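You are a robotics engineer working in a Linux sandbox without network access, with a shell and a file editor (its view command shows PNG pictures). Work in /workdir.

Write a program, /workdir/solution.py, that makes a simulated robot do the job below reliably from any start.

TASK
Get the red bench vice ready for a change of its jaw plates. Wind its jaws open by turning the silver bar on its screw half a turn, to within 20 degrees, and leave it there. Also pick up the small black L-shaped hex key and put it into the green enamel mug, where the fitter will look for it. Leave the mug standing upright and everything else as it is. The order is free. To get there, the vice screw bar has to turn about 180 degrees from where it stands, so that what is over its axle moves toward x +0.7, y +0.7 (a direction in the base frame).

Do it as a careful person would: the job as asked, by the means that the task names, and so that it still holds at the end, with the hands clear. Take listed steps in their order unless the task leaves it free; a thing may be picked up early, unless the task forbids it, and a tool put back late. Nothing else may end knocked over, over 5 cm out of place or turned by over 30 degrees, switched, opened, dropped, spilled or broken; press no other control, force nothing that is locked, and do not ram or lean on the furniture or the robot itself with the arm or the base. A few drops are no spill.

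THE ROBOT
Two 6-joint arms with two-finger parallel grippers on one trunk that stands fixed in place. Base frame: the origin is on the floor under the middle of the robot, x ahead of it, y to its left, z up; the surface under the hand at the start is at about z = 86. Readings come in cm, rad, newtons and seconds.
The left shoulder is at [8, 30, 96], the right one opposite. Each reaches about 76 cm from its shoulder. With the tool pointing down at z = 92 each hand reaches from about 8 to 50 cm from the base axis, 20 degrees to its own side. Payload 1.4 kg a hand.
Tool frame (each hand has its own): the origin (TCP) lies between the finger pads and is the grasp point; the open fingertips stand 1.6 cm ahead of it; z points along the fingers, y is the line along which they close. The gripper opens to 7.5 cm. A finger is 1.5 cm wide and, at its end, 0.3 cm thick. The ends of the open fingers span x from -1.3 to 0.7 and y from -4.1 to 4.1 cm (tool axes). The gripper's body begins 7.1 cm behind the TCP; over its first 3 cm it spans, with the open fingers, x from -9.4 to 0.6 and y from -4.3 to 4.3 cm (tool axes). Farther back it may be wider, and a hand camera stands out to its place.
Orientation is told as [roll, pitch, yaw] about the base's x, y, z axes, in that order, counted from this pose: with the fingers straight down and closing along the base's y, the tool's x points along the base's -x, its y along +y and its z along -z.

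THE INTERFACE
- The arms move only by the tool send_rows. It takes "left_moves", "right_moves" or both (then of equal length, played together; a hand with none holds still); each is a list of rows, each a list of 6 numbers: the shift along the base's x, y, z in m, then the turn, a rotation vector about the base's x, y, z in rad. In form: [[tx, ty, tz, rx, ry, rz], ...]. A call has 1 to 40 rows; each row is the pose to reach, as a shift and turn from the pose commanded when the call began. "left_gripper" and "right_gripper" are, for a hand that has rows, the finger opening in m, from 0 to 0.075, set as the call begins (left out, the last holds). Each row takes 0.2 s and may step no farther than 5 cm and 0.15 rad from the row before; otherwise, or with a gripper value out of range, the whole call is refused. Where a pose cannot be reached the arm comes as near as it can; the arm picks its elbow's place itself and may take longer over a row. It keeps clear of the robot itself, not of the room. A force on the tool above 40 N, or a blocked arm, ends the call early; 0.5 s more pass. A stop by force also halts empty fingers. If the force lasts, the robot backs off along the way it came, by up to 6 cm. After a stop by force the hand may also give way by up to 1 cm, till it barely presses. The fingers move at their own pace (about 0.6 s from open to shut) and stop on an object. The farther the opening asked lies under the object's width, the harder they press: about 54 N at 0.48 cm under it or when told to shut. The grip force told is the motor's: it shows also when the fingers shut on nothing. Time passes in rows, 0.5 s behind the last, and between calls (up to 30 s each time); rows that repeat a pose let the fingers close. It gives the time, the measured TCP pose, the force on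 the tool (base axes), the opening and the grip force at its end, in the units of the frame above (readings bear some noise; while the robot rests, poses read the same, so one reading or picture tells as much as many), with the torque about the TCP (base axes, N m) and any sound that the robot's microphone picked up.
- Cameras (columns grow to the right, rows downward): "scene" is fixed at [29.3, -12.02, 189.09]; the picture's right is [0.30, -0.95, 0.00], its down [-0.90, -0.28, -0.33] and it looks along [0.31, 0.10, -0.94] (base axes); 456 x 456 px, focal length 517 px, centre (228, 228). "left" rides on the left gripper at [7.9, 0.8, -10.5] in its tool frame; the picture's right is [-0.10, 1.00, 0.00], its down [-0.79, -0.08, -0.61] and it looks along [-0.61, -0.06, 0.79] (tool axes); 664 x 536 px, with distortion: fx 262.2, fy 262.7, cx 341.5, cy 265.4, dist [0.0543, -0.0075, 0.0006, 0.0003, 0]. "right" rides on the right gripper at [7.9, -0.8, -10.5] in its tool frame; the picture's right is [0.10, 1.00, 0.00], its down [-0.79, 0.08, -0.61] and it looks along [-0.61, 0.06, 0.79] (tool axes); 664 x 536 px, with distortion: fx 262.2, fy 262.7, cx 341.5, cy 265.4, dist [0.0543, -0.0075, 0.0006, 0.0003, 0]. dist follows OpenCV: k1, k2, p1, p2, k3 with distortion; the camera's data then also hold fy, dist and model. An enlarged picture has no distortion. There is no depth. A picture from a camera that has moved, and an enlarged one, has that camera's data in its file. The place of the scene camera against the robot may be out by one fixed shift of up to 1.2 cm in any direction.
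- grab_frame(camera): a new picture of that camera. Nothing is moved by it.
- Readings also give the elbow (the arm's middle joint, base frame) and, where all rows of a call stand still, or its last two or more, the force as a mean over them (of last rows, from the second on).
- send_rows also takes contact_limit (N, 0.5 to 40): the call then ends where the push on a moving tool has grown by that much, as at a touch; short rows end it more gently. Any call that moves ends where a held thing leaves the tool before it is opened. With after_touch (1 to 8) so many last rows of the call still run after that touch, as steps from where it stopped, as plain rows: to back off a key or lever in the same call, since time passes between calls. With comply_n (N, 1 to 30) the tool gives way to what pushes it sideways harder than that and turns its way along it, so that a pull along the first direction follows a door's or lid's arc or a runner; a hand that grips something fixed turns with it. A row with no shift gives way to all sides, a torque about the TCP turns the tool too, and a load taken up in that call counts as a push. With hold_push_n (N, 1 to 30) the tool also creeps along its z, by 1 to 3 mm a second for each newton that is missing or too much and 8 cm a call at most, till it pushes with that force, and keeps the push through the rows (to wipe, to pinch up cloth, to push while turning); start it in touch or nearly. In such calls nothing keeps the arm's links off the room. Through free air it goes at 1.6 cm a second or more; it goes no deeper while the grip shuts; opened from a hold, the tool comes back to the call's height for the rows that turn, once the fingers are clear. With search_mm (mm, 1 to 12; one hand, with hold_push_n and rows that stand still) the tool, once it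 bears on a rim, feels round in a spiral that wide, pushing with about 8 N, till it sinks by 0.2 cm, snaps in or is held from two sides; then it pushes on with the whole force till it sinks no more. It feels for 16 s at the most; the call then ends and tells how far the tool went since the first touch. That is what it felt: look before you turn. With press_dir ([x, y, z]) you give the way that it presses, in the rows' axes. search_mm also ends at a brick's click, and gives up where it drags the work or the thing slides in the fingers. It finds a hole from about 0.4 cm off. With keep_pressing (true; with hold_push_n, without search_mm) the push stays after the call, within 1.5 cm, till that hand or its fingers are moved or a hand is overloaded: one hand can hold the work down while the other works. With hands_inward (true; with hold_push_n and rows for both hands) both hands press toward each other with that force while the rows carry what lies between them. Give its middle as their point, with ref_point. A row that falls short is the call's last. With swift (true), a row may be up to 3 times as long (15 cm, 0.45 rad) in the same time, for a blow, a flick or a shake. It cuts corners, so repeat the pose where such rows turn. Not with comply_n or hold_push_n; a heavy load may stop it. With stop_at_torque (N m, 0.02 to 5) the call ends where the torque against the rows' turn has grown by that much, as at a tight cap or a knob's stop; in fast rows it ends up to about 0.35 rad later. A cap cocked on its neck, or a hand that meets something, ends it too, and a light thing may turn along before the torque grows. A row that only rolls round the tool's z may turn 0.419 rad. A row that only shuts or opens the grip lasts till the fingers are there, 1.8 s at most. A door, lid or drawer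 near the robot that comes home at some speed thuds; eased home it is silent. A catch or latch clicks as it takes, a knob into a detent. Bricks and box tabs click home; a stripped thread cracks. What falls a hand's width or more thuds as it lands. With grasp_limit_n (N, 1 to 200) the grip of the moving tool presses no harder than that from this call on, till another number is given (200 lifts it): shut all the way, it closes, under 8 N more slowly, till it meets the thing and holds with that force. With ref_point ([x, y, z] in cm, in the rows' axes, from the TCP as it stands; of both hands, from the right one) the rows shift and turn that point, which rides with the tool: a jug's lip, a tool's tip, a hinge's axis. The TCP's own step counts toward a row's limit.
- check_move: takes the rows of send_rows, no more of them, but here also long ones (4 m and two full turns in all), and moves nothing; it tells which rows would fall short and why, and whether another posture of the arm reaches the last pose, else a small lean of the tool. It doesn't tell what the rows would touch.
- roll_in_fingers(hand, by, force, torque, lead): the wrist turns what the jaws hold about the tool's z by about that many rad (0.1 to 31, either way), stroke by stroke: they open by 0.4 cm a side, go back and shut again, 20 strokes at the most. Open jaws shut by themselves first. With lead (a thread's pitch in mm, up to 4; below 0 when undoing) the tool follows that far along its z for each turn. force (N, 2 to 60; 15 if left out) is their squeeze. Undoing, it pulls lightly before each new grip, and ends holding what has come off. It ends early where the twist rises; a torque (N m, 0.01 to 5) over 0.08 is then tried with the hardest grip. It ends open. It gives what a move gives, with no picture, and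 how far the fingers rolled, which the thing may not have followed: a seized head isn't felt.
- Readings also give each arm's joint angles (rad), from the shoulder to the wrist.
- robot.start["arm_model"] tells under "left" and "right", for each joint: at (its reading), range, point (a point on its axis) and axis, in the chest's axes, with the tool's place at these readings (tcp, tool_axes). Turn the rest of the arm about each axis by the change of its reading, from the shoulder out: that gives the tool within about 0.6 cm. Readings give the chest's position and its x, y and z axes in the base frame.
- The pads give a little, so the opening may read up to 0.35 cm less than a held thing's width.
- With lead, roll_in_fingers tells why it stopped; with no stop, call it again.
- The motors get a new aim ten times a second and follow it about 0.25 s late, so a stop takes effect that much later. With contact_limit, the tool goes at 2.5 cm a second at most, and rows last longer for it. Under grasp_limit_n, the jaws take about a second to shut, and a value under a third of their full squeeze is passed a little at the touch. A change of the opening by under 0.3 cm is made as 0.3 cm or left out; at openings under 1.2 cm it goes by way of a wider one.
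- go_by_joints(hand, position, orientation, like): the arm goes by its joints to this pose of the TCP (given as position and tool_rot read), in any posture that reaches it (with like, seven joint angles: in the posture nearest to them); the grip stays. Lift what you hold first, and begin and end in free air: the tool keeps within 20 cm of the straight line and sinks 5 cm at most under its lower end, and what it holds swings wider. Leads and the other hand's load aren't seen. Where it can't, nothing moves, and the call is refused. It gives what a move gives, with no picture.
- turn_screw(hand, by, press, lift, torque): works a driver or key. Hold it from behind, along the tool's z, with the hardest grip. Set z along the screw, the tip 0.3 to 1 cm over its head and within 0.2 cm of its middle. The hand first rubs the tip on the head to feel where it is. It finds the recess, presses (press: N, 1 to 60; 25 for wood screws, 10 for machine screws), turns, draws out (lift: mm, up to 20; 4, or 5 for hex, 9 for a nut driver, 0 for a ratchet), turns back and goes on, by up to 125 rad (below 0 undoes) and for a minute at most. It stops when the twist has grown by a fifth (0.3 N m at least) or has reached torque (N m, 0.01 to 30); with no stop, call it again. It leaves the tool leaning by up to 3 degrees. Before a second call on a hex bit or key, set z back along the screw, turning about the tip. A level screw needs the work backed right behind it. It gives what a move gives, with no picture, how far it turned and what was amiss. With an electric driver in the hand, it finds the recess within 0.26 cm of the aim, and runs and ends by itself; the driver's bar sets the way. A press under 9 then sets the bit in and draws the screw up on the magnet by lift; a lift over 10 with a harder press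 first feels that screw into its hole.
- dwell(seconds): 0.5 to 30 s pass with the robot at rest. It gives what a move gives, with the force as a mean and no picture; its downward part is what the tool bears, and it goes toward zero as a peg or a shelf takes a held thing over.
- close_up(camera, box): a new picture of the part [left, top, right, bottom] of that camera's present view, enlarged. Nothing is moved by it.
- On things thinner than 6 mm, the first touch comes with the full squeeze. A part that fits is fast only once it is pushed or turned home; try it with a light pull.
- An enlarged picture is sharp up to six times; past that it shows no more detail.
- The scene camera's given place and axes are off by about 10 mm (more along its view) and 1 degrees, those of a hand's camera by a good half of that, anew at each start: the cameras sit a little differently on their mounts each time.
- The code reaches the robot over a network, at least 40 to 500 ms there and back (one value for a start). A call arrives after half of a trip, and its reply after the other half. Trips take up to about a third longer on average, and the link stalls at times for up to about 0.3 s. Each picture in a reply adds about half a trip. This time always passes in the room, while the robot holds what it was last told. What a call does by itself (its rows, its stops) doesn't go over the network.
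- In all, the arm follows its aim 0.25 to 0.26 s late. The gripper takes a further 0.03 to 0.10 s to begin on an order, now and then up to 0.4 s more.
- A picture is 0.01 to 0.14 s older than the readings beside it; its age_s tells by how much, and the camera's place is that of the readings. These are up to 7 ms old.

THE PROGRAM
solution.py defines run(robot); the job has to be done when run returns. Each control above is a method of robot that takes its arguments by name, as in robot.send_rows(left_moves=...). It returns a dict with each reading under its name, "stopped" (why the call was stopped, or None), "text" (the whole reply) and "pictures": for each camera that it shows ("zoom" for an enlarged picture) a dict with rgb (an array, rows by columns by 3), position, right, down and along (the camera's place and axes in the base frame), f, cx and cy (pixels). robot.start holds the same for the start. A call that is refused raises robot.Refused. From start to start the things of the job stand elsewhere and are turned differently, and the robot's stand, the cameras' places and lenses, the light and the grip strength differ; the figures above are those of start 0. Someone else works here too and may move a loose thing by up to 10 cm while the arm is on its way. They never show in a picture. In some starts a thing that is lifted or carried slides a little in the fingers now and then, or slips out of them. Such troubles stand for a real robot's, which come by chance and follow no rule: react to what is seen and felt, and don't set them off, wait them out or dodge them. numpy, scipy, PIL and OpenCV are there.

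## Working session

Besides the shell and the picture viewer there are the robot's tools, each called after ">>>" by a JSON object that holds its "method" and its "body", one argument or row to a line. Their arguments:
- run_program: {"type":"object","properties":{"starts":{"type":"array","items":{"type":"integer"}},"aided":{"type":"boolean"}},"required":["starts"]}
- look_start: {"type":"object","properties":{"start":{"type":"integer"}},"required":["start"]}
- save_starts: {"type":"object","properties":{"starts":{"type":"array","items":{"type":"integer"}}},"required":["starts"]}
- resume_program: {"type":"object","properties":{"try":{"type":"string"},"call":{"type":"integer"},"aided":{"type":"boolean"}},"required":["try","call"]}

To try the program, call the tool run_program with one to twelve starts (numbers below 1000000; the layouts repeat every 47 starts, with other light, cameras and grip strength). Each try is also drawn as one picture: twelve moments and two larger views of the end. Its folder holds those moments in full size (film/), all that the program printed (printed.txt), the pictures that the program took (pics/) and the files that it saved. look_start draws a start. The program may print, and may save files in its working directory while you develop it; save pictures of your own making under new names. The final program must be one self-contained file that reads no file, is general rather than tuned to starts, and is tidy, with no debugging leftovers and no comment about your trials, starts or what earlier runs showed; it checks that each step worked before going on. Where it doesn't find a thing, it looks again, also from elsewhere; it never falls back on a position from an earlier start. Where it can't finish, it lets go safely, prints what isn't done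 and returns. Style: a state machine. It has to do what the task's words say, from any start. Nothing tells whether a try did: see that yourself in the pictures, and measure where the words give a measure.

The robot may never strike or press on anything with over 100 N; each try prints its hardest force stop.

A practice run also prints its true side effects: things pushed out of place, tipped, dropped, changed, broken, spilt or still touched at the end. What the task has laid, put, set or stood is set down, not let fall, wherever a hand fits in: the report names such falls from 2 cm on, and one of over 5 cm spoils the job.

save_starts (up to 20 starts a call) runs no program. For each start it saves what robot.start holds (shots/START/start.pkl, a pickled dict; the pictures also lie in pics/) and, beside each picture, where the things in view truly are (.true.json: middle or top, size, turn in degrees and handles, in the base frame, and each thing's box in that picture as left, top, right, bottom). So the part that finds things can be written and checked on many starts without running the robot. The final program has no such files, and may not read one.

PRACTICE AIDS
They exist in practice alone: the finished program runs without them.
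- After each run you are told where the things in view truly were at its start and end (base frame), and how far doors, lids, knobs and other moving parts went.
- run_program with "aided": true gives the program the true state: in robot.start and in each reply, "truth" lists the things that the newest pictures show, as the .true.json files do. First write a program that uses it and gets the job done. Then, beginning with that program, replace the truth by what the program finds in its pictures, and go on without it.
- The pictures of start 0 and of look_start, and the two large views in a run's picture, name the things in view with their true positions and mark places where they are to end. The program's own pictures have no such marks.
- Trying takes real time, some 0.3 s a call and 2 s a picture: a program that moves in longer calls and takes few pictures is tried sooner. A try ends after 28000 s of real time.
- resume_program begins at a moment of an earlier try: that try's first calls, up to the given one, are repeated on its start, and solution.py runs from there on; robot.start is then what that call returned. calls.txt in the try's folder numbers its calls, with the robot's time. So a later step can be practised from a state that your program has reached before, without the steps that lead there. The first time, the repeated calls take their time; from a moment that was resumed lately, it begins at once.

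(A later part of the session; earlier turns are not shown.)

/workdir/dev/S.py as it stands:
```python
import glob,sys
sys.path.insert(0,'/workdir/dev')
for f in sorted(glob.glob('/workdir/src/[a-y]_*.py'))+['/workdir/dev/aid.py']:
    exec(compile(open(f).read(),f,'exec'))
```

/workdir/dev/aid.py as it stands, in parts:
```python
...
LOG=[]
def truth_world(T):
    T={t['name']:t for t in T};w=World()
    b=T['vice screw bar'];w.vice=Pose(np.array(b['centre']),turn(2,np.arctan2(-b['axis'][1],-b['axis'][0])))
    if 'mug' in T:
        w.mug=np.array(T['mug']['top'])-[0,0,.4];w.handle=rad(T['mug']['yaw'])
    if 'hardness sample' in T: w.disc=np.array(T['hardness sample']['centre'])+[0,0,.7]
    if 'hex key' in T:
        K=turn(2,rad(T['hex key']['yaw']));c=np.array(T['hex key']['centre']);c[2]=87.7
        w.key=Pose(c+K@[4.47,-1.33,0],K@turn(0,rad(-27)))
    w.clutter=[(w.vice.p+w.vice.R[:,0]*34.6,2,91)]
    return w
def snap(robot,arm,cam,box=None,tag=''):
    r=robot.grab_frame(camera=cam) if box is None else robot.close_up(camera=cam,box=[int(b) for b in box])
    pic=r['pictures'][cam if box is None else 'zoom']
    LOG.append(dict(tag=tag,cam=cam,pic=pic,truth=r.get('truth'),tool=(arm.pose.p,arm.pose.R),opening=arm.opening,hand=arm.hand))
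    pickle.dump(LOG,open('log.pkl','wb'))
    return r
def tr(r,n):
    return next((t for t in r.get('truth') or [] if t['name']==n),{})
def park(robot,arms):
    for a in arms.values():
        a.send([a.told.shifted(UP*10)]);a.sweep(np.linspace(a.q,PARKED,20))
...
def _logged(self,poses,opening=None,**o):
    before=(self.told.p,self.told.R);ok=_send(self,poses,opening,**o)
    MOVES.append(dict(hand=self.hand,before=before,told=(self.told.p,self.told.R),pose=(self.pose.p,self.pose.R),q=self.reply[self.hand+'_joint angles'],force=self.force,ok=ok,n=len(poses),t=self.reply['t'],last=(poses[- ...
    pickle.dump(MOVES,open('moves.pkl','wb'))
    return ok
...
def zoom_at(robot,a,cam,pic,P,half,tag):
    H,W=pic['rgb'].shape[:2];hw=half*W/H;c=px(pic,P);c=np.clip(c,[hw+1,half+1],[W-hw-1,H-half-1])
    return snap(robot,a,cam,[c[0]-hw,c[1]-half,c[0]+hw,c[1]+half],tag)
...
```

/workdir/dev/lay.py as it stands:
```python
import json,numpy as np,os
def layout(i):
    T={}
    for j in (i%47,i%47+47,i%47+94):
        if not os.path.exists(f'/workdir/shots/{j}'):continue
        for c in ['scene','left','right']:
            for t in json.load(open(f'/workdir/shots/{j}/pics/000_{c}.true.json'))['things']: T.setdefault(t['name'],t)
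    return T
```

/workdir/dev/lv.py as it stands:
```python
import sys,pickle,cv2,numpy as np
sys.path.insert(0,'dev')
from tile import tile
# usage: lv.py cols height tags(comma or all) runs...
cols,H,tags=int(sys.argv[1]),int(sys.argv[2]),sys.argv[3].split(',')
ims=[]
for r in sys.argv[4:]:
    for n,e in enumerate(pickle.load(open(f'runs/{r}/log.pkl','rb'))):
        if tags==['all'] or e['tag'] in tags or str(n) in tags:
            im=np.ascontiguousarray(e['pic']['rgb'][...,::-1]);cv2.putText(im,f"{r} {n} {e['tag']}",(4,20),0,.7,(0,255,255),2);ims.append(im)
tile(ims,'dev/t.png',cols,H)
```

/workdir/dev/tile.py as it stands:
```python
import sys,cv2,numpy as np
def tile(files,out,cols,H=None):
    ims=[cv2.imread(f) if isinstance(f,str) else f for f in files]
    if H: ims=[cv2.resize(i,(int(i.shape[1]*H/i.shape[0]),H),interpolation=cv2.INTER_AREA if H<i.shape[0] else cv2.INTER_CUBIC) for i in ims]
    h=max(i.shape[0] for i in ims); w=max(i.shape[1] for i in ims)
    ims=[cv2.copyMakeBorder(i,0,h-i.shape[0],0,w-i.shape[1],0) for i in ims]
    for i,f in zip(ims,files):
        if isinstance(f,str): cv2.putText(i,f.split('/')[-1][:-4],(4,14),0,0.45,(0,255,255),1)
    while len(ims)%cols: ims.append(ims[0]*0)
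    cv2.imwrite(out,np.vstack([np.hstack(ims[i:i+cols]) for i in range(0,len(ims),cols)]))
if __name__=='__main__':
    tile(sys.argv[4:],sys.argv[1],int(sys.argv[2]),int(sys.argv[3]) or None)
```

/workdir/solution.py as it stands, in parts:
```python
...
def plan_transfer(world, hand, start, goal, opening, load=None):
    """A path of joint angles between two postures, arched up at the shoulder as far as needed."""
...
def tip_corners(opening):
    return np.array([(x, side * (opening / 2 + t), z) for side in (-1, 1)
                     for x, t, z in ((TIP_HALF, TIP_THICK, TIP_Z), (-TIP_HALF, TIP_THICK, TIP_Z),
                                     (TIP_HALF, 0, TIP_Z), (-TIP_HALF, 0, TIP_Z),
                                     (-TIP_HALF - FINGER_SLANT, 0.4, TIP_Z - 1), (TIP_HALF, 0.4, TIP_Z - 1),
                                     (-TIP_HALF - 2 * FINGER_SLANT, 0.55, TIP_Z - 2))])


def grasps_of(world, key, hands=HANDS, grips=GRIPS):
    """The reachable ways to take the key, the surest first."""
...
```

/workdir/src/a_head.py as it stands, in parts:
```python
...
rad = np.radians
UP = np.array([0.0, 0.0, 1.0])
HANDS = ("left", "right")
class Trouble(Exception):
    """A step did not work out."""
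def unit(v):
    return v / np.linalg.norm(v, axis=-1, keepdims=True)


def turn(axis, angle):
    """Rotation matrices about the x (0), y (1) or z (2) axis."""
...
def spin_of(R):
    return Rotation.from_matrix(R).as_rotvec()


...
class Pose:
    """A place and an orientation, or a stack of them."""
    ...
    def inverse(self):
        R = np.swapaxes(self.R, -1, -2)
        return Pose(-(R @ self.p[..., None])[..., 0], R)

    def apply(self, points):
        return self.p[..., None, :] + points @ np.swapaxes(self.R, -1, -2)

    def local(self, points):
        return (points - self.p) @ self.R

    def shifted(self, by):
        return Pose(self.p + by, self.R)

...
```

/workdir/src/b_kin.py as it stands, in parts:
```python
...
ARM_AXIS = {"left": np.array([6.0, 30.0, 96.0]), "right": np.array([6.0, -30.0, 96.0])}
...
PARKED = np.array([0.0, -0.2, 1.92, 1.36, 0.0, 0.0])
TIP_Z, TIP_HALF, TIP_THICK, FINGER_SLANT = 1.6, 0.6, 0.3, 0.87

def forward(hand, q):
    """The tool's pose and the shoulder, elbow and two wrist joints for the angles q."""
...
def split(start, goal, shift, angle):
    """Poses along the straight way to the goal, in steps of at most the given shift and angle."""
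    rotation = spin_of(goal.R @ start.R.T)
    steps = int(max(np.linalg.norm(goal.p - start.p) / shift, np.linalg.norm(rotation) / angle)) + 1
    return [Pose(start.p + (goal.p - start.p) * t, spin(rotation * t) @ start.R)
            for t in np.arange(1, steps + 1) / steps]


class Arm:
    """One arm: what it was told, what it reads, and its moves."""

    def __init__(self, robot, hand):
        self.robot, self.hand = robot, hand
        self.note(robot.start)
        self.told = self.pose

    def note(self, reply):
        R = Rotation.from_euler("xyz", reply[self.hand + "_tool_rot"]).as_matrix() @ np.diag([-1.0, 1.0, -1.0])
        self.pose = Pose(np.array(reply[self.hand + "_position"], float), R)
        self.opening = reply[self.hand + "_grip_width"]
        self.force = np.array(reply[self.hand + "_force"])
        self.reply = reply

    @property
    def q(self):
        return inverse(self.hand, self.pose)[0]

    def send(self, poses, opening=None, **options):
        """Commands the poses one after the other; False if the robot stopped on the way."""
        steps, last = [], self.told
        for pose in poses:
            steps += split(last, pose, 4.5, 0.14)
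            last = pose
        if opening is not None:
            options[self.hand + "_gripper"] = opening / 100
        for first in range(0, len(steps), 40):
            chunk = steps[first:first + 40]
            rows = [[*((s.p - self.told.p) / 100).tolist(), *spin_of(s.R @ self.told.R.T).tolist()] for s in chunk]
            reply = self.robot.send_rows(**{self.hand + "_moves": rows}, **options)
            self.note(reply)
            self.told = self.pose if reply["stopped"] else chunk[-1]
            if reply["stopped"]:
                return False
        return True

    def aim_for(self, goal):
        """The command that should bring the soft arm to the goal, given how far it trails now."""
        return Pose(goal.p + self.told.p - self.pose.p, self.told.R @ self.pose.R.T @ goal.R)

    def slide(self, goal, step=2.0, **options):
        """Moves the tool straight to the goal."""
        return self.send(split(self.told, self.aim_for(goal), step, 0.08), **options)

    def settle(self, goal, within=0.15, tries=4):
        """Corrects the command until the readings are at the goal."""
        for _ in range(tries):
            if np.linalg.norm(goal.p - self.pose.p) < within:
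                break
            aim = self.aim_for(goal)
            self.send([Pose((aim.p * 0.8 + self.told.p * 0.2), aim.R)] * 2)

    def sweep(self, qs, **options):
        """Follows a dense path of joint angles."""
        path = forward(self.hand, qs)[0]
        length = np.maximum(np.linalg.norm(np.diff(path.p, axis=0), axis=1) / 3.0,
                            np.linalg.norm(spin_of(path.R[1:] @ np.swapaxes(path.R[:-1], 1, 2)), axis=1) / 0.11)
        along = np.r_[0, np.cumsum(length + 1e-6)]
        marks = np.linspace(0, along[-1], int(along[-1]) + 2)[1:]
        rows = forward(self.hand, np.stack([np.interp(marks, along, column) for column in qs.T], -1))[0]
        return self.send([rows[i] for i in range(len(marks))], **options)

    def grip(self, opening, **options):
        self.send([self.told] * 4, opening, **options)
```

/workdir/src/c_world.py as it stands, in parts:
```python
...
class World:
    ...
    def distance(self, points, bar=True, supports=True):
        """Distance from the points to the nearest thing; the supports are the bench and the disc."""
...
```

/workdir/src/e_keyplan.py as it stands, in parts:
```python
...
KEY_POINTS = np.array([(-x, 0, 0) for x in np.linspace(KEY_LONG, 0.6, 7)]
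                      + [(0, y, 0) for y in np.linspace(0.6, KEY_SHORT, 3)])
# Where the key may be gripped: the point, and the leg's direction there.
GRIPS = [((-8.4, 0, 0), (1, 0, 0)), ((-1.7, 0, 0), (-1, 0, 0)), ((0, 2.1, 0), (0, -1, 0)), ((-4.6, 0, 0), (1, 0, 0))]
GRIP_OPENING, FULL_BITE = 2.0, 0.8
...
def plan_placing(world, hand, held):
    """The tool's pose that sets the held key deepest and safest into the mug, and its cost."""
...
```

```bash
cd /workdir && cat > dev/mv2.py <<'E'
from S import *
for f in sorted(glob.glob(sys.argv[1]+'/moves.pkl')):
    for i,m in enumerate(pickle.load(open(f,'rb'))):
        h=m['hand'];qt,s=inverse(h,Pose(*m['told']));qr=inverse(h,Pose(*m['pose']))[0]
        if np.linalg.norm(m['told'][0]-m['pose'][0])>2.2 or np.abs(qt-qr).max()>rad(3):
            print(f[5:16],i,h,m['n'],m['ok'],'told',m['told'][0],'read',m['pose'][0],'qt',qt,'qr',qr,'%.2f'%s,m['force'])
E
python3 dev/mv2.py 'runs/012*'; sed -n 1,60p runs/012_start55/calls.txt | cut -c1-200
```

```text
012_start47 25 right 2 True told [ 75.2  -24.76 104.67] read [ 74.83 -24.46 105.43] qt [-0.    0.93  0.74  0.18 -0.34 -0.01] qr [ 0.    0.89  0.79  0.14 -0.33 -0.02] 0.20 [-8.6  0.5 -2.4]
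012_start48 11 left 2 True told [63.15  8.55 85.66] read [63.33  8.37 88.53] qt [-0.4   0.99  0.96  0.5  -0.19 -0.22] qr [-0.4   0.95  0.94  0.53 -0.2  -0.22] 0.41 [-5.4  2.   5.8]
012_start48 12 left 2 True told [63.    8.73 84.91] read [63.36  8.42 88.49] qt [-0.39  1.    0.97  0.49 -0.19 -0.22] qr [-0.4   0.95  0.95  0.52 -0.19 -0.22] 0.42 [ 0.3 -1.8 10. ]
012_start48 13 left 2 True told [62.83  8.87 84.18] read [63.36  8.43 88.46] qt [-0.39  1.01  0.97  0.49 -0.19 -0.22] qr [-0.4   0.95  0.95  0.52 -0.19 -0.22] 0.43 [ 0.9 -2.  10.8]
012_start48 14 left 4 True told [62.83  8.87 84.18] read [63.34  7.78 88.39] qt [-0.39  1.01  0.97  0.49 -0.19 -0.22] qr [-0.4   0.95  0.95  0.51 -0.18 -0.22] 0.43 [-5.9  1.9  7.9]
012_start48 15 left 5 True told [61.3   9.82 87.86] read [62.59  8.47 88.63] qt [-0.39  0.91  1.    0.59 -0.21 -0.23] qr [-0.4   0.92  0.99  0.52 -0.19 -0.23] 0.46 [ 0.  -0.8 -0.6]
012_start59 4 right 26 True told [35.62 20.65 96.36] read [ 36.11  20.9  103.18] qt [ 1.28  0.87  1.06  0.33  1.   -0.05] qr [ 1.28  0.79  1.02  0.28  1.05 -0.04] 0.54 [-3.3 -7.9  9.7]
012_start59 5 right 2 True told [35.22 20.44 90.9 ] read [ 36.17  21.12 102.93] qt [ 1.28  0.98  1.    0.43  0.96 -0.07] qr [ 1.28  0.81  1.    0.28  1.05 -0.04] 0.46 [-2.1 -6.8  9.6]
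012_start59 6 right 2 True told [34.78 20.06 85.65] read [ 36.17  21.12 102.93] qt [ 1.28  1.12  0.9   0.55  0.91 -0.11] qr [ 1.28  0.81  1.    0.28  1.05 -0.04] 0.35 [-2.7 -7.8  9.6]
012_start59 7 right 2 True told [34.34 19.68 80.39] read [ 36.17  21.12 102.93] qt [ 1.28  1.3   0.7   0.7   0.87 -0.15] qr [ 1.28  0.81  1.    0.28  1.05 -0.04] 0.17 [-4.1 -6.6 10.6]
012_start59 8 right 2 True told [33.89 19.3  75.14] read [ 36.17  21.12 102.92] qt [ 1.28  1.62  0.24  0.99  0.83 -0.2 ] qr [ 1.28  0.81  1.    0.28  1.05 -0.04] -0.07 [-2.6 -6.1  9.8]
012_start59 9 right 22 True told [ 24.96 -30.    99.92] read [ 39.57  20.15 123.22] qt [ 0.   -0.2   1.92  1.36 -0.   -0.  ] qr [ 1.24  0.97  0.25  0.17  1.19 -0.12] 0.18 [-0.2 -3.6 -0.5]
012_start59 10 left 18 True told [43.71 -6.51 92.57] read [ 28.68  28.72 100.84] qt [-0.91  0.54  1.55  0.32 -0.61 -0.57] qr [-0.09 -0.2   1.88  1.25 -0.07 -0.06] 0.92 [-0.4  4.1 -2.3]
012_start59 11 left 2 True told [ 55.74 -34.7   85.95] read [ 28.68  28.72 100.83] qt [-1.07  1.68  0.24 -0.42 -0.87  0.07] qr [-0.09 -0.2   1.88  1.25 -0.07 -0.06] -1.15 [-1.2  1.6 -2.5]
012_start59 12 left 2 True told [ 67.76 -62.89  79.34] read [ 28.68  28.72 100.83] qt [-1.08  1.88  0.24 -1.43 -0.52  0.66] qr [-0.09 -0.2   1.88  1.25 -0.07 -0.06] -5.81 [-0.7  2.8 -3.3]
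012_start59 13 left 2 True told [ 79.79 -91.07  72.73] read [ 28.68  28.72 100.83] qt [-1.04  1.91  0.24 -1.92  0.04  0.79] qr [-0.09 -0.2   1.88  1.25 -0.07 -0.06] -10.94 [-0.8  3.5 -2.5]
012_start59 14 left 2 True told [  91.81 -119.26   66.12] read [ 28.68  28.72 100.83] qt [-1.01  1.87  0.24  3.91  0.58  0.65] qr [-0.09 -0.2   1.88  1.25 -0.07 -0.06] -16.11 [-0.7  3.3 -3.5]
012_start59 15 left 42 True told [ 108.42 -154.66   53.64] read [ 28.68  28.72 100.83] qt [-1.    1.81  0.24  3.1   0.93  0.07] qr [-0.09 -0.2   1.88  1.25 -0.07 -0.06] -22.20 [-0.1  3.7 -2. ]
012_start59 16 left 2 True told [ 121.71 -182.98   43.66] read [ 28.68  28.72 100.83] qt [-1.02  1.74  0.24  2.09  0.78 -0.74] qr [-0.09 -0.2   1.88  1.25 -0.07 -0.06] -25.99 [-0.5  4.2 -1.2]
012_start59 17 left 2 True told [ 135.   -211.3    33.67] read [ 28.68  28.72 100.83] qt [-1.05  1.72  0.24  1.51  0.3  -1.04] qr [-0.09 -0.2   1.88  1.25 -0.07 -0.06] -29.02 [-1.3  3.2 -1.3]
012_start59 18 left 2 True told [ 148.29 -239.62   23.69] read [ 28.68  28.72 100.84] qt [-1.09  1.73  0.24  1.07 -0.27 -1.04] qr [-0.09 -0.2   1.88  1.25 -0.07 -0.06] -31.84 [-0.7  4.8 -2.8]
012_start59 19 left 2 True told [ 161.58 -267.94   13.7 ] read [ 28.68  28.72 100.84] qt [-1.12  1.76  0.24  0.47 -0.77 -0.72] qr [-0.09 -0.2   1.88  1.25 -0.07 -0.06] -34.73 [ 0.   4.3 -2.2]
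012_start59 20 left 4 True told [ 161.58 -267.94   13.7 ] read [ 28.7   28.77 100.84] qt [-1.12  1.76  0.24  0.47 -0.77 -0.72] qr [-0.09 -0.2   1.88  1.25 -0.07 -0.06] -34.73 [-0.4  4.2 -2.9]
012_start59 21 left 40 True told [ 176.59 -303.22    5.42] read [ 28.7   28.77 100.84] qt [-1.13  1.82  0.24 -0.65 -0.91  0.15] qr [-0.09 -0.2   1.88  1.25 -0.07 -0.06] -39.24 [ 0.9  4.7 -2.1]
012_start59 22 left 2 True told [ 188.6  -331.45   -1.19] read [ 28.7   28.77 100.84] qt [-1.13  1.85  0.24 -1.46 -0.5   0.72] qr [-0.09 -0.2   1.88  1.25 -0.07 -0.06] -44.02 [ 0.6  4.1 -2.6]
012_start59 23 left 2 True told [ 200.61 -359.67   -7.81] read [ 28.7   28.77 100.84] qt [-1.11  1.86  0.24 -1.89  0.08  0.85] qr [-0.09 -0.2   1.88  1.25 -0.07 -0.06] -49.08 [-0.5  4.5 -2.3]
012_start59 24 left 2 True told [ 212.62 -387.9   -14.43] read [ 28.7   28.77 100.84] qt [-1.1   1.85  0.24  3.94  0.65  0.71] qr [-0.09 -0.2   1.88  1.25 -0.07 -0.06] -54.17 [-0.4  5.1 -2.1]
012_start59 25 left 2 True told [ 224.63 -416.13  -21.05] read [ 28.7   28.77 100.84] qt [-1.09  1.82  0.24  3.04  1.02  0.03] qr [-0.09 -0.2   1.88  1.25 -0.07 -0.06] -59.01 [ 0.1  5.  -1.7]
012_start63 4 right 26 True told [35.62 20.65 96.36] read [ 36.18  20.68 101.94] qt [ 1.28  0.87  1.06  0.33  1.   -0.05] qr [ 1.28  0.79  1.04  0.28  1.03 -0.04] 0.54 [ -2.9 -11.    6.5]
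012_start63 5 right 2 True told [35.17 20.62 91.9 ] read [ 36.24  20.81 101.75] qt [ 1.29  0.97  1.    0.42  0.97 -0.07] qr [ 1.28  0.81  1.03  0.28  1.04 -0.04] 0.46 [-3.1 -9.7  6.6]
012_start63 6 right 2 True told [34.67 20.49 87.58] read [ 36.24  20.81 101.75] qt [ 1.29  1.08  0.92  0.52  0.93 -0.09] qr [ 1.28  0.81  1.03  0.28  1.04 -0.04] 0.37 [-3.3 -9.6  7.6]
012_start63 7 right 2 True told [34.17 20.35 83.27] read [ 36.24  20.81 101.75] qt [ 1.29  1.22  0.78  0.65  0.89 -0.13] qr [ 1.28  0.81  1.03  0.28  1.04 -0.04] 0.23 [ -2.1 -10.4   6.6]
012_start63 8 right 2 True told [33.67 20.22 78.96] read [ 36.24  20.81 101.75] qt [ 1.3   1.43  0.49  0.84  0.85 -0.17] qr [ 1.28  0.81  1.03  0.28  1.04 -0.04] 0.05 [-3.3 -9.3  7.7]
012_start63 9 right 23 True told [ 24.96 -30.    99.92] read [ 38.03 -24.37 120.38] qt [ 0.   -0.2   1.92  1.36 -0.    0.  ] qr [0.38 0.09 0.88 1.52 0.52 0.46] 0.18 [3.  2.8 5. ]
1 0.2 s grab_frame
2 0.6 s grab_frame
3 2.1 s send_rows
4 3.9 s send_rows
5 5.3 s send_rows
6 6.5 s send_rows
7 6.8 s grab_frame
8 7.2 s close_up
9 7.6 s close_up
10 8.0 s close_up
11 12.1 s send_rows
12 13.3 s send_rows
13 14.4 s send_rows
14 15.6 s send_rows
15 16.8 s send_rows
16 17.1 s grab_frame
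17 21.1 s send_rows
18 24.3 s send_rows
19 25.5 s send_rows
20 26.7 s send_rows
21 27.0 s grab_frame
22 27.4 s close_up
23 29.3 s send_rows
24 30.5 s send_rows
25 30.8 s grab_frame
26 32.8 s send_rows
27 34.5 s send_rows
28 35.7 s send_rows
29 36.9 s send_rows
30 37.2 s grab_frame
31 42.8 s send_rows
32 44.0 s send_rows
33 44.3 s grab_frame
34 44.7 s close_up
35 45.1 s grab_frame
```

```bash
cd /workdir && python3 - <<'E'
s=open('src/b_kin.py').read()
i=s.index('class Arm:')
s=s[:i]+'''class Arm:
    """One arm: what it was told, what it reads, and its moves.

    Each joint trails its command by its friction, so fine moves add that lag to the command.
    """

    def __init__(self, robot, hand):
        self.robot, self.hand = robot, hand
        self.note(robot.start)
        self.told = self.pose
        self.side = np.zeros(6)     # the way in which each joint last moved

    def note(self, reply):
        R = Rotation.from_euler("xyz", reply[self.hand + "_tool_rot"]).as_matrix() @ np.diag([-1.0, 1.0, -1.0])
        self.pose = Pose(np.array(reply[self.hand + "_position"], float), R)
        self.opening = reply[self.hand + "_grip_width"]
        self.reply = reply

    @property
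    def q(self):
        return inverse(self.hand, self.pose)[0]

    def send(self, poses, opening=None, **options):
        """Commands the poses one after the other; False if the robot stopped on the way."""
        steps, last = [], self.told
        for pose in poses:
            steps += split(last, pose, 4.5, 0.14)
            last = pose
        if opening is not None:
            options[self.hand + "_gripper"] = opening / 100
        while steps:
            rows = [[*((s.p - self.told.p) / 100).tolist(), *spin_of(s.R @ self.told.R.T).tolist()] for s in steps[:40]]
            rows = list(takewhile(lambda row: max(map(abs, row)) < 1.45, rows))
            reply = self.robot.send_rows(**{self.hand + "_moves": rows}, **options)
            self.note(reply)
            self.told = self.pose if reply["stopped"] else steps[len(rows) - 1]
            if reply["stopped"]:
                return False
            steps = steps[len(rows):]
        return True

    def follow(self, goals, bias=0.0, **options):
        """Moves through nearby poses, with each joint's friction allowed for."""
        q, poses = self.q, []
        for goal in goals:
            ahead = inverse(self.hand, goal)[0]
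            self.side = np.clip(self.side + (ahead - q) / rad(0.06), -1, 1)
            poses.append(forward(self.hand, ahead + FRICTION_LAG * self.side + bias)[0])
            q = ahead
        return self.send(poses + poses[-1:], **options)

    def bias(self):
        """How far the joints trail their command beyond what friction explains."""
        lag = inverse(self.hand, self.told)[0] - self.q - FRICTION_LAG * self.side
        return np.clip(lag, -1.5 * FRICTION_LAG, 1.5 * FRICTION_LAG)

    def slide(self, goal, step=1.5, **options):
        """Moves the tool straight to the goal."""
        return self.follow(split(self.pose, goal, step, 0.08), **options)

    def settle(self, goal, within=0.12, tries=4):
        """Corrects the command until the readings are at the goal; returns how far off they stay."""
        for _ in range(tries):
            if np.linalg.norm(goal.p - self.pose.p) < within:
                break
            self.follow(split(self.pose, goal, 1.5, 0.08), self.bias())
        return np.linalg.norm(goal.p - self.pose.p)

    def sweep(self, qs, **options):
        """Follows a dense path of joint angles."""
        path = forward(self.hand, qs)[0]
        length = np.maximum(np.linalg.norm(np.diff(path.p, axis=0), axis=1) / 3.0,
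                            np.linalg.norm(spin_of(path.R[1:] @ np.swapaxes(path.R[:-1], 1, 2)), axis=1) / 0.11)
        along = np.r_[0, np.cumsum(length + 1e-6)]
        marks = np.linspace(0, along[-1], int(along[-1]) + 2)[1:]
        rows = forward(self.hand, np.stack([np.interp(marks, along, column) for column in qs.T], -1))[0]
        done = self.send([rows[i] for i in range(len(marks))], **options)
        self.side = np.clip((qs[-1] - self.q) / FRICTION_LAG, -1, 1)
        if not done or np.linalg.norm(self.told.p - self.pose.p) > 4:
            raise Trouble("the %s arm was held up on its way" % self.hand)

    def grip(self, opening, **options):
        self.send([self.told] * 4, opening, **options)


'''
s=s.replace("TIP_Z, TIP_HALF","FRICTION_LAG = rad([0.25, 0.7, 0.42, 0.28, 0.33, 0.24])\nTIP_Z, TIP_HALF")
open('src/b_kin.py','w').write(s)
s=open('src/a_head.py').read()
s=s.replace("replace\n","replace\nfrom itertools import takewhile\n",1)
open('src/a_head.py','w').write(s)
s=open('dev/aid.py').read()
s=s.replace("force=self.force","force=np.array(self.reply[self.hand+'_force'])")
s=s.replace('''        K=turn(2,rad(T['hex key']['yaw']));c=np.array(T['hex key']['centre']);c[2]=87.7
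        w.key=Pose(c+K@[4.47,-1.33,0],K@turn(0,rad(-27)))
''','''        w.key=truth_key(T['hex key'])
''')
s=s.replace("def truth_world(T):",'''def truth_key(k):
    K=turn(2,rad(k['yaw']));c=np.array(k['centre']);h=np.array(k['handles'][0]);d=K.T@(h-c)
    if d[0]>0:K=turn(2,rad(k['yaw']+180));d=K.T@(h-c)
    return Pose(h+K@[5.47,0,0],K@turn(0,np.arctan2(-d[2],-d[1]) if abs(d[2])>.15 else (0 if d[1]<0 else np.pi)))
def truth_world(T):''')
open('dev/aid.py','w').write(s)
E
cat > dev/ex4.py <<'E'
def run(robot):
    arms={h:Arm(robot,h) for h in HANDS}
    park(robot,arms)
    r=snap(robot,arms['left'],'scene',tag='parked');w=truth_world(robot.start['truth']+r['truth'])
    hand='right';a=arms[hand]
    # bring the key to the bench
    g=next(g for g in grasps_of(w,w.key,[hand]) if g.info[0]==0)
    def go(p,op=None,load=None):
        a.sweep(plan_transfer(w,hand,a.q,inverse(hand,p)[0],3,load),opening=op);return a.settle(p)
    go(g.tool.shifted(UP*4),3.5);a.slide(g.tool.shifted(-UP*.7));a.grip(0);a.slide(g.tool.shifted(UP*5));print('w',a.opening)
    spot=w.disc+w.vice.R@[3,-11,0];spot[2]=87.7
    t=g.tool.shifted(spot-w.disc);a.slide(t.shifted(UP*5));a.slide(t.shifted(-UP*.8));a.grip(3);a.slide(t.shifted(UP*6))
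    for tilt,lean,side,press in((0,0,1,1.5),(0,25,1,1.5),(0,42,1,1.5),(10,20,1,1.5),(-10,20,1,1.5),(20,20,1,1.5),(-20,20,1,1.5),(30,20,1,2),(-30,20,1,2),(40,20,1,2),(0,-20,1,1.5)):
        r=snap(robot,a,hand,tag='pre');k=tr(r,'hex key') or tr(snap(robot,a,'scene',tag='s'),'hex key');key=truth_key(k)
        leg=key.R[:,0];level=unit(np.cross(UP,leg));y=np.cos(rad(tilt))*level+np.sin(rad(tilt))*UP;down=np.cross(y,leg);z=np.cos(rad(lean))*down+np.sin(rad(lean))*leg
        R=np.stack([np.cross(y,z),y,z],-1)
        low=(tip_corners(.5)@R.T)[:,2].min();p=key.p-leg*7-R@[0,0,TIP_Z];p[2]=86-low
        tool=Pose(p,R)
        if inverse(hand,tool)[1]<.03:print(tilt,lean,'no reach');continue
        e0=go(tool.shifted(UP*4),3.0);r=snap(robot,a,hand,tag='look');zoom_at(robot,a,hand,r['pictures'][hand],key.p-leg*4,130,'lookz')
        a.slide(tool.shifted(UP*2.5));e1=a.pose.p-tool.p-UP*2.5
        a.slide(tool.shifted(-UP*press),1.0);e2=a.pose.p-tool.p;snap(robot,a,hand,tag='at')
        a.grip(0);w0=a.opening;e3=a.pose.p-tool.p;at=a.pose
        a.slide(at.shifted(UP*4));r=snap(robot,a,hand,tag='lifted');k=tr(r,'hex key')
        print(tilt,lean,'e0 %.2f'%e0,e1,e2,e3,'w',w0,a.opening,'lift',a.pose.p-at.p,k.get('foot_top_z'),k.get('yaw'),k.get('tilt'))
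        if a.opening>.2:a.slide(at.shifted(UP*.1))
        a.grip(3);a.slide(at.shifted(UP*5))
E
cat src/[a-e]_*.py dev/aid.py dev/ex4.py > solution.py
```

```text
(no output)
```

>>> {"method": "run_program", "body": {
  "starts": [10,38],
  "aided": true
}}

```text
start 10: the program ran to its end; ended at 191 s after 173 calls; force stops 1, the hardest at 53 N; side effects: none; picture: runs/013_start10/film.png
truly, at the start (base frame, cm): vice screw bar middle [43.8, -15.5, 90.6], turned to 0.0 degrees (shut 0.0, open 200.0); hex key middle [38.8, -40.1, 87.0], turned -51.0 degrees; mug top [52.3, -48.8, 86.4], turned 41.0 degrees; hardness sample middle [38.7, -40.2, 86.7], turned -45.0 degrees; vice jaw middle [49.1, -20.8, 93.0], slid to 0.0 (shut 0.0, open 8.0); drills drawer middle [47.2, -47.2, 73.1], slid to 0.0 (shut 0.0, open 41.6); enamel mug middle [53.5, -47.8, 90.0], turned 41.0 degrees; shop rag middle [37.1, -61.2, 86.3], its own corners [[27.3, -63.2, 86.1], [27.7, -63.6, 86.3], [27.9, -63.4, 86.4], [27.8, -62.8, 86.6]], 27% lying open; hardened punch middle [72.0, -43.7, 88.5], turned -45.0 degrees
truly, at the end (base frame, cm): vice screw bar middle [43.8, -15.5, 90.6], turned to 0.0 degrees (shut 0.0, open 200.0); hex key middle [46.4, -47.1, 86.2], turned -52.0 degrees; mug top [54.7, -49.1, 86.4], turned 43.0 degrees; hardness sample middle [38.7, -40.2, 86.7], turned -45.0 degrees; enamel mug middle [55.8, -48.1, 90.0], turned 43.0 degrees; shop rag middle [37.1, -61.2, 86.3], its own corners [[27.3, -63.2, 86.1], [27.7, -63.6, 86.3], [27.9, -63.4, 86.4], [27.8, -62.8, 86.6]], 27% lying open; drills drawer middle [47.2, -47.2, 73.1], slid to 0.0 (shut 0.0, open 41.6); vice jaw middle [49.1, -20.8, 93.0], slid to 0.0 (shut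 0.0, open 8.0); hardened punch middle [72.0, -43.7, 88.5], turned -45.0 degrees; hammer middle [59.0, -80.3, 87.6], turned -125.0 degrees
truly, parts that move: vice screw bar turns from 0 (shut) to 200 (open) degrees: 0 at the start, 0 to 0 on the way, 0 at the end; vice jaw slides from 0 (shut) to 80 (open) mm: 0 at the start, 0 to 0 on the way, 0 at the end; drills drawer slides from 0 (shut) to 416 (open) mm: 0 at the start, 0 to 0 on the way, 0 at the end
w 0.43
0 0 e0 0.12 [-0.05 -0.05 -0.06] [ 0.07 -0.04 -0.09] [-0.33 -0.31 -0.12] w 0.43 0.43 lift [0.06 0.05 4.  ] [89.3, 91.1] -49.0 10
0 25 e0 0.11 [ 0.02 -0.01 -0.24] [-0.12 -0.06  0.44] [ 0.81 -0.73  0.54] w 0.4 0.37 lift [0.02 0.07 3.96] [88.2, 91.8] -48.0 29
0 42 e0 0.03 [-0.14 -0.   -0.19] [-0.3   0.12  0.52] [ 0.63 -0.29  1.12] w 1.89 1.89 lift [-0.71  0.45  3.48] [86.0, 86.5] -41.0 0
10 20 e0 0.26 [-0.72  0.51 -0.65] [-1.17  0.85  0.37] [ 0.81 -0.5   0.3 ] w 0.34 0.34 lift [-0.72  0.66  3.38] [88.6, 90.7] -42.0 12
-10 20 e0 0.27 [-0.74  0.22 -0.73] [-1.16  0.57  0.3 ] [-0.22  0.69  0.32] w 0.0 0.0 lift [-0.78  0.6   3.54] [86.0, 86.5] -37.0 0
20 20 e0 0.25 [-0.83  0.37 -0.58] [-1.26  0.89  0.52] [-1.15  0.02  0.01] w 0.0 0.0 lift [-0.66  0.48  3.63] [86.0, 86.5] -41.0 0
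-20 20 e0 0.33 [-0.8   0.24 -0.69] [ 0.35 -0.16  0.55] [0.98 0.51 0.03] w 0.0 0.0 lift [-0.79  0.49  3.63] [86.0, 86.5] -41.0 0
30 20 e0 0.32 [-0.72  0.42 -0.71] [-1.05  0.58  0.64] [0.84 0.11 0.07] w 0.34 0.34 lift [-0.84  0.77  3.56] [89.1, 89.8] -40.0 1
-30 20 e0 0.20 [-0.9   0.24 -0.5 ] [-1.4   0.39  0.44] [-0.8   0.59 -0.34] w 0.0 0.0 lift [-0.77  0.31  3.47] [86.0, 86.5] -39.0 0
40 20 e0 0.58 [-0.77  0.36 -0.68] [-1.06  0.55  0.69] [-0.53  0.19 -0.32] w 0.0 0.0 lift [-0.7   0.51  3.49] [86.0, 86.5] -52.0 0
0 -20 no reach

start 38: the program crashed; ended at 2 s after 2 calls; force stops 0; side effects: none; picture: runs/013_start38/film.png
truly, at the start (base frame, cm): vice screw bar middle [36.8, -22.6, 90.6], turned to 0.0 degrees (shut 0.0, open 200.0); hex key middle [37.9, -45.6, 87.0], turned -51.0 degrees; mug top [59.2, -54.9, 86.4], turned -170.0 degrees; hardness sample middle [37.8, -45.6, 86.7], turned -45.0 degrees; vice jaw middle [42.0, -27.9, 93.0], slid to 0.0 (shut 0.0, open 8.0); shop rag middle [30.0, -68.3, 86.3], its own corners [[20.2, -70.3, 86.1], [20.6, -70.7, 86.3], [20.8, -70.5, 86.4], [20.7, -69.8, 86.6]], 27% lying open; drills drawer middle [40.1, -54.3, 73.1], slid to 0.0 (shut 0.0, open 41.6); enamel mug middle [57.7, -55.2, 90.0], turned -170.0 degrees
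truly, at the end (base frame, cm): vice screw bar middle [36.8, -22.6, 90.6], turned to 0.0 degrees (shut 0.0, open 200.0); hex key middle [37.9, -45.6, 87.0], turned -51.0 degrees; mug top [59.2, -54.9, 86.4], turned -170.0 degrees; hardness sample middle [37.8, -45.6, 86.7], turned -45.0 degrees; vice jaw middle [42.0, -27.9, 93.0], slid to 0.0 (shut 0.0, open 8.0); shop rag middle [30.0, -68.3, 86.3], its own corners [[20.2, -70.3, 86.1], [20.6, -70.7, 86.3], [20.8, -70.5, 86.4], [20.7, -69.8, 86.6]], 27% lying open; drills drawer middle [40.1, -54.3, 73.1], slid to 0.0 (shut 0.0, open 41.6); enamel mug middle [57.7, -55.2, 90.0], turned -170.0 degrees
truly, parts that move: vice screw bar turns from 0 (shut) to 200 (open) degrees: 0 at the start, 0 to 0 on the way, 0 at the end; vice jaw slides from 0 (shut) to 80 (open) mm: 0 at the start, 0 to 0 on the way, 0 at the end; drills drawer slides from 0 (shut) to 416 (open) mm: 0 at the start, 0 to 0 on the way, 0 at the end
Traceback (most recent call last):
  File "solution.py", line 550, in run
    park(robot,arms)
    ~~~~^^^^^^^^^^^^
  File "solution.py", line 529, in park
    a.send([a.told.shifted(UP*10)]);a.sweep(np.linspace(a.q,PARKED,20))
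                                    ~~~~~~~^^^^^^^^^^^^^^^^^^^^^^^^^^^^
  File "solution.py", line 242, in sweep
    raise Trouble("the %s arm was held up on its way" % self.hand)
<run_path>.Trouble: the left arm was held up on its way
```

```bash
cd /workdir && python3 - <<'E'
import sys;sys.path.insert(0,'dev')
from S import *
for m in pickle.load(open('runs/013_start38/moves.pkl','rb')):
    print(m['hand'],m['ok'],m['before'][0],m['told'][0],m['pose'][0],m['force'],m['q'])
for i,m in enumerate(pickle.load(open('runs/013_start10/moves.pkl','rb'))):
    if not m['ok'] or np.abs(m['force']).max()>18: print(i,m['ok'],m['n'],m['told'][0],m['pose'][0],m['force'])
E
python3 dev/lv.py 4 330 at 013_start10
```

```text
left True [ 30.52  30.18 103.28] [ 30.52  30.18 113.28] [ 30.52  30.2  103.28] [ 1.   0.4 -0.7] [-0.005, 0.084, 0.0, 1.527, 1.531, 1.576, -0.005]
left True [ 30.52  30.18 113.28] [24.96 30.   99.92] [25.   30.1  89.98] [ 5.1 -0.2  1.3] [-0.002, -0.15, 0.0, 2.279, 0.956, 1.574, 0.0]
28 True 5 [ 30.55 -47.75  85.69] [ 30.63 -47.99  88.14] [-3.5  3.4 21.2]
36 True 5 [ 31.96 -47.46  85.56] [ 31.87 -47.54  88.11] [-17.5   9.2  31.9]
37 False 4 [ 32.8  -47.95  88.71] [ 32.8  -47.95  88.71] [ 1.9 -0.9 -0.1]
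48 True 5 [ 34.15 -47.92  85.73] [ 33.09 -47.38  88.15] [-5.3  0.4 21.2]
71 True 5 [ 38.46 -47.86  85.74] [ 37.27 -47.37  88.31] [-3.7 -1.6 20.2]
93 True 5 [ 39.48 -47.82  85.13] [ 38.59 -47.52  88.39] [-9.3 -2.7 20.5]
116 True 5 [ 41.52 -47.46  85.01] [ 40.62 -47.19  88.35] [-10.9  -1.8  18.5]
```

View /workdir/dev/t.png

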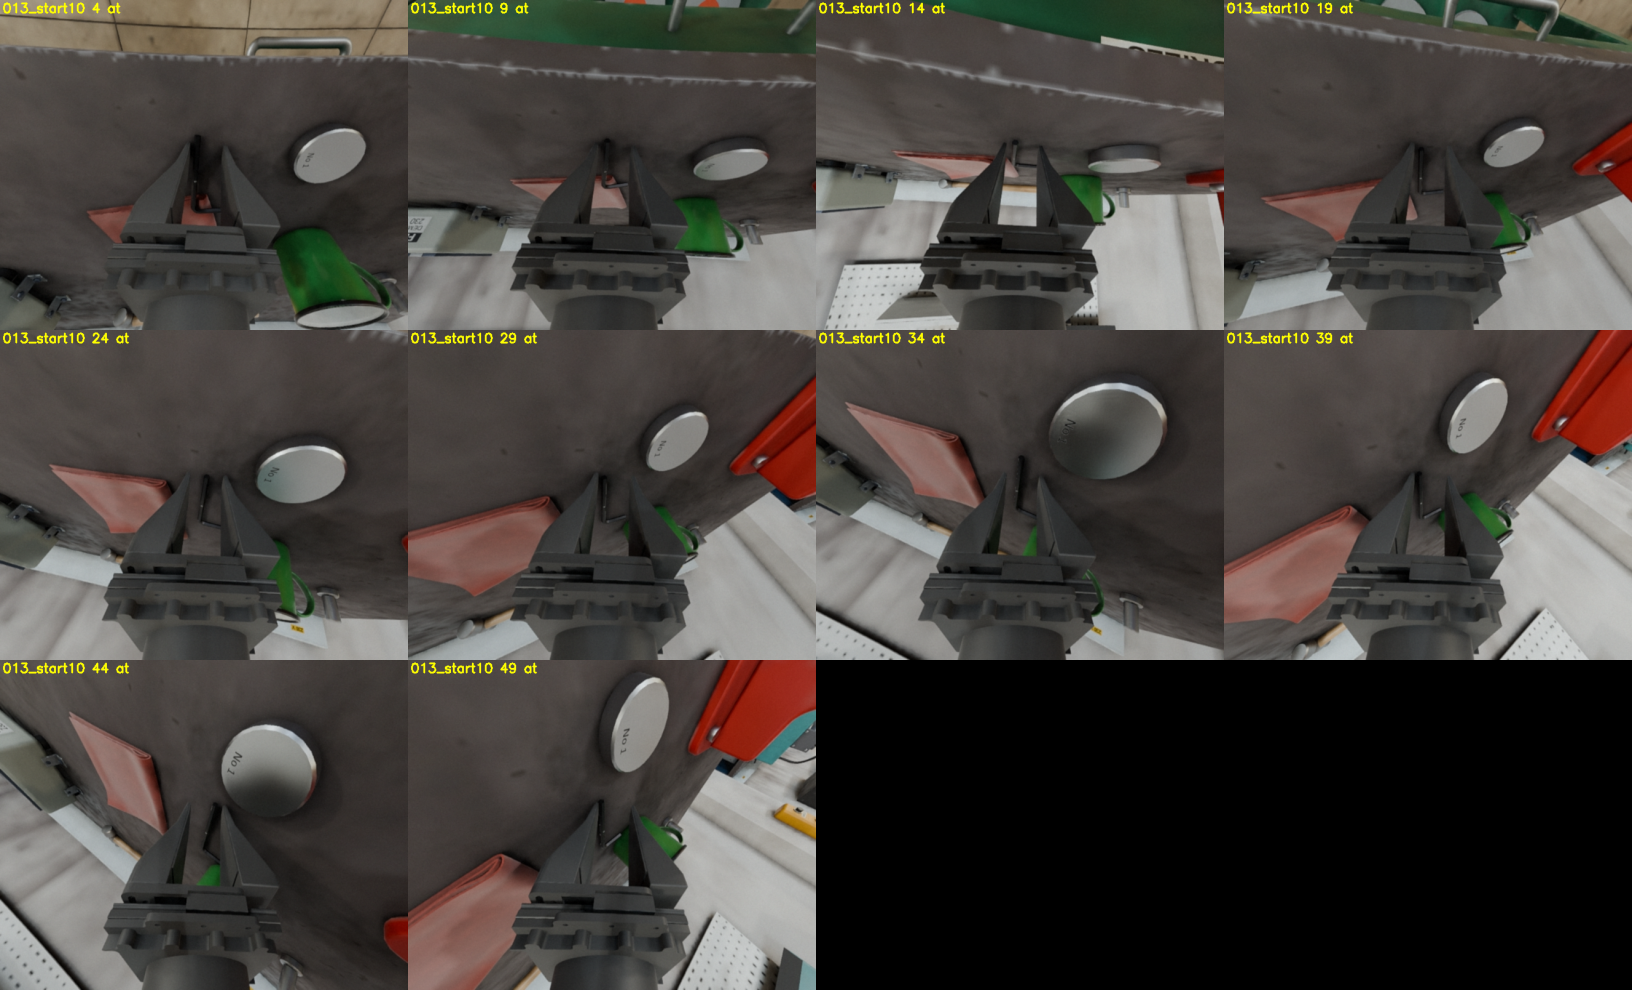

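```bash
cd /workdir && python3 - <<'E'
s=open('src/e_keyplan.py').read()
s=s.replace("((-4.6, 0, 0), (1, 0, 0))]","((-4.6, 0, 0), (1, 0, 0)),\n         ((-6.5, 0, 0), (1, 0, 0)), ((-3.2, 0, 0), (1, 0, 0))]")
open('src/e_keyplan.py','w').write(s)
E
cat > dev/p2.py <<'E'
from S import *
from lay import layout
import time
rng=np.random.default_rng(int(sys.argv[1]))
def twisted(w,key):
    G=[]
    for d in (0,15,-15,30,-30,45,-45):
        for n,(pt,dr) in enumerate(GRIPS):
            c=key.p+key.R@pt;Z=turn(2,rad(d));k=Pose(c+Z@(key.p-c),Z@key.R)
            P=k.apply(KEY_POINTS)+UP*.5
            if d and w.distance(P).min()<.3: continue
            for g in grasps_of(w,k,grips=[(pt,dr)]):
                if abs(g.info[1])<5:
                    g.cost+=abs(d)/30;g.info=(n,d)+g.info[2:];G.append(g)
    return sorted(G,key=lambda g:g.cost)
for i in range(int(sys.argv[1]),47,2):
    T=layout(i)
    if 'mug' not in T or 'hardness sample' not in T: continue
    w=truth_world(T.values());k0=w.key;n=0
    for _ in range(200):
        c=k0.p+k0.R@[-4.5,1.4,0];Z=turn(2,rad(rng.uniform(-20,20)));a=rng.uniform(0,7);d=rng.uniform(5,10)*np.array([np.cos(a),np.sin(a),0])
        p=c+d+Z@(k0.p-c);p[2]=86.27;key=Pose(p,Z@turn(2,k0.yaw));P=key.apply(KEY_POINTS)
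        if w.vice.local(P)[:,0].min()<6.5 or w.distance(P+UP*.6).min()<.6: continue
        G=twisted(w,key);known={};best=(np.inf,None,None)
        for g in G:
            if g.cost>best[0]:break
            kind=(g.hand,g.info[0],*np.round(g.held.R[:,0],1))
            if kind not in known:known[kind]=plan_placing(w,g.hand,g.held)
            if g.cost+known[kind][0]<best[0]:best=(g.cost+known[kind][0],g,known[kind])
        dist=min(np.hypot(*(P-ARM_AXIS[h])[:,:2].T).min() for h in HANDS)
        print(i,round(T['hex key']['yaw']),'d%.0f'%dist,'NOGRASP' if not G else 'NOPLACE' if best[1] is None else 'ok %.1f %s %s lift %.1f'%(best[0],best[1].hand[0],[int(x) for x in best[1].info[:4]],best[2][2][0]),flush=True)
        n+=1
        if n==4:break
E
export OMP_NUM_THREADS=1; time (python3 dev/p2.py 0 > /tmp/a.txt & python3 dev/p2.py 1 > /tmp/b.txt; wait); cat /tmp/a.txt /tmp/b.txt | sort -k2,2n -k1,1n > /tmp/c.txt; wc -l /tmp/c.txt; grep -c ok /tmp/c.txt; grep -v ok /tmp/c.txt | tr '\n' ';'; echo; grep ok /tmp/c.txt | awk '{print $NF}' | sort -n | uniq -c | tr '\n' ';'; echo; grep ok /tmp/c.txt | awk '{print $7}' | sort | uniq -c| tr '\n' ';'; grep ok /tmp/c.txt | awk '{print $8}' | sort | uniq -c| tr '\n' ';'
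```

```text
168 /tmp/c.txt
141
13 -51 d67 NOGRASP;21 -51 d62 NOGRASP;16 -6 d62 NOPLACE;31 -6 d56 NOGRASP;5 39 d73 NOGRASP;5 39 d74 NOGRASP;5 39 d75 NOGRASP;5 39 d76 NOGRASP;26 39 d66 NOPLACE;26 39 d70 NOPLACE;26 39 d70 NOPLACE;26 39 d72 NOGRASP;9 84 d65 NOGRASP;11 84 d69 NOGRASP;19 84 d69 NOGRASP;19 84 d72 NOGRASP;20 84 d67 NOGRASP;29 84 d66 NOGRASP;29 84 d68 NOGRASP;30 84 d56 NOGRASP;30 84 d68 NOGRASP;30 84 d69 NOGRASP;36 84 d65 NOGRASP;39 84 d72 NOGRASP;39 84 d74 NOGRASP;44 84 d66 NOGRASP;44 84 d70 NOGRASP;
     70 0.0;      9 0.5;     11 1.0;     38 1.5;      6 2.5;      1 3.0;      2 3.5;      1 5.0;      3 5.5;
     81 [0,;     12 [1,;     40 [2,;      4 [3,;      4 [4,;     14 -15,;      5 -30,;      1 -45,;     97 0,;     15 15,;      9 30,;
real	2m32.462s
user	4m52.643s
sys	0m0.670s
```

```bash
cd /workdir && python3 dev/lv.py 4 330 lifted,lookz 013_start10 && python3 - <<'E'
import cv2
im=cv2.imread('/workdir/dev/t.png');cv2.imwrite('/workdir/dev/t.png',im[:660])
E
```

```text
(no output)
```

View /workdir/dev/t.png

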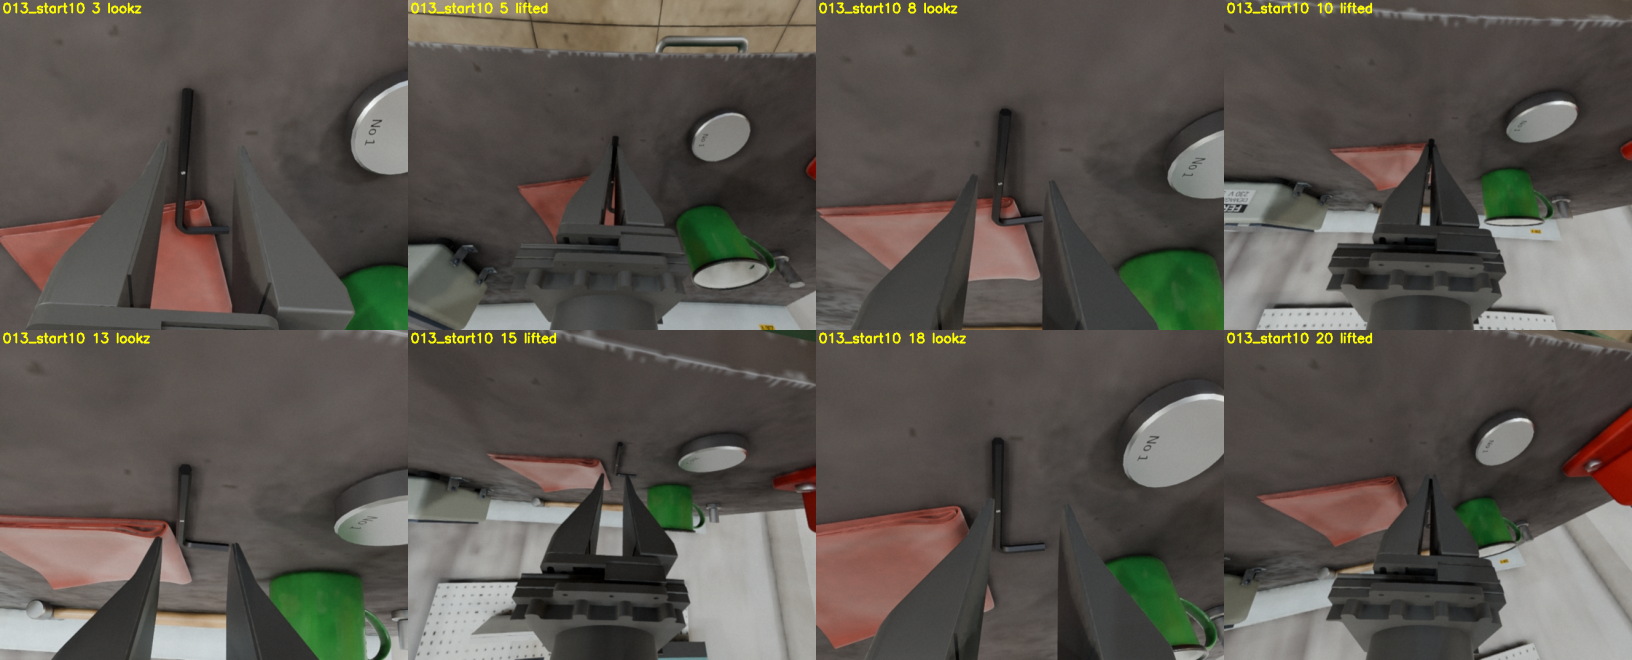

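```bash
cd /workdir && python3 dev/lv.py 8 240 key,mug,vice,end $(ls runs | grep ^012)
```

```text
(no output)
```

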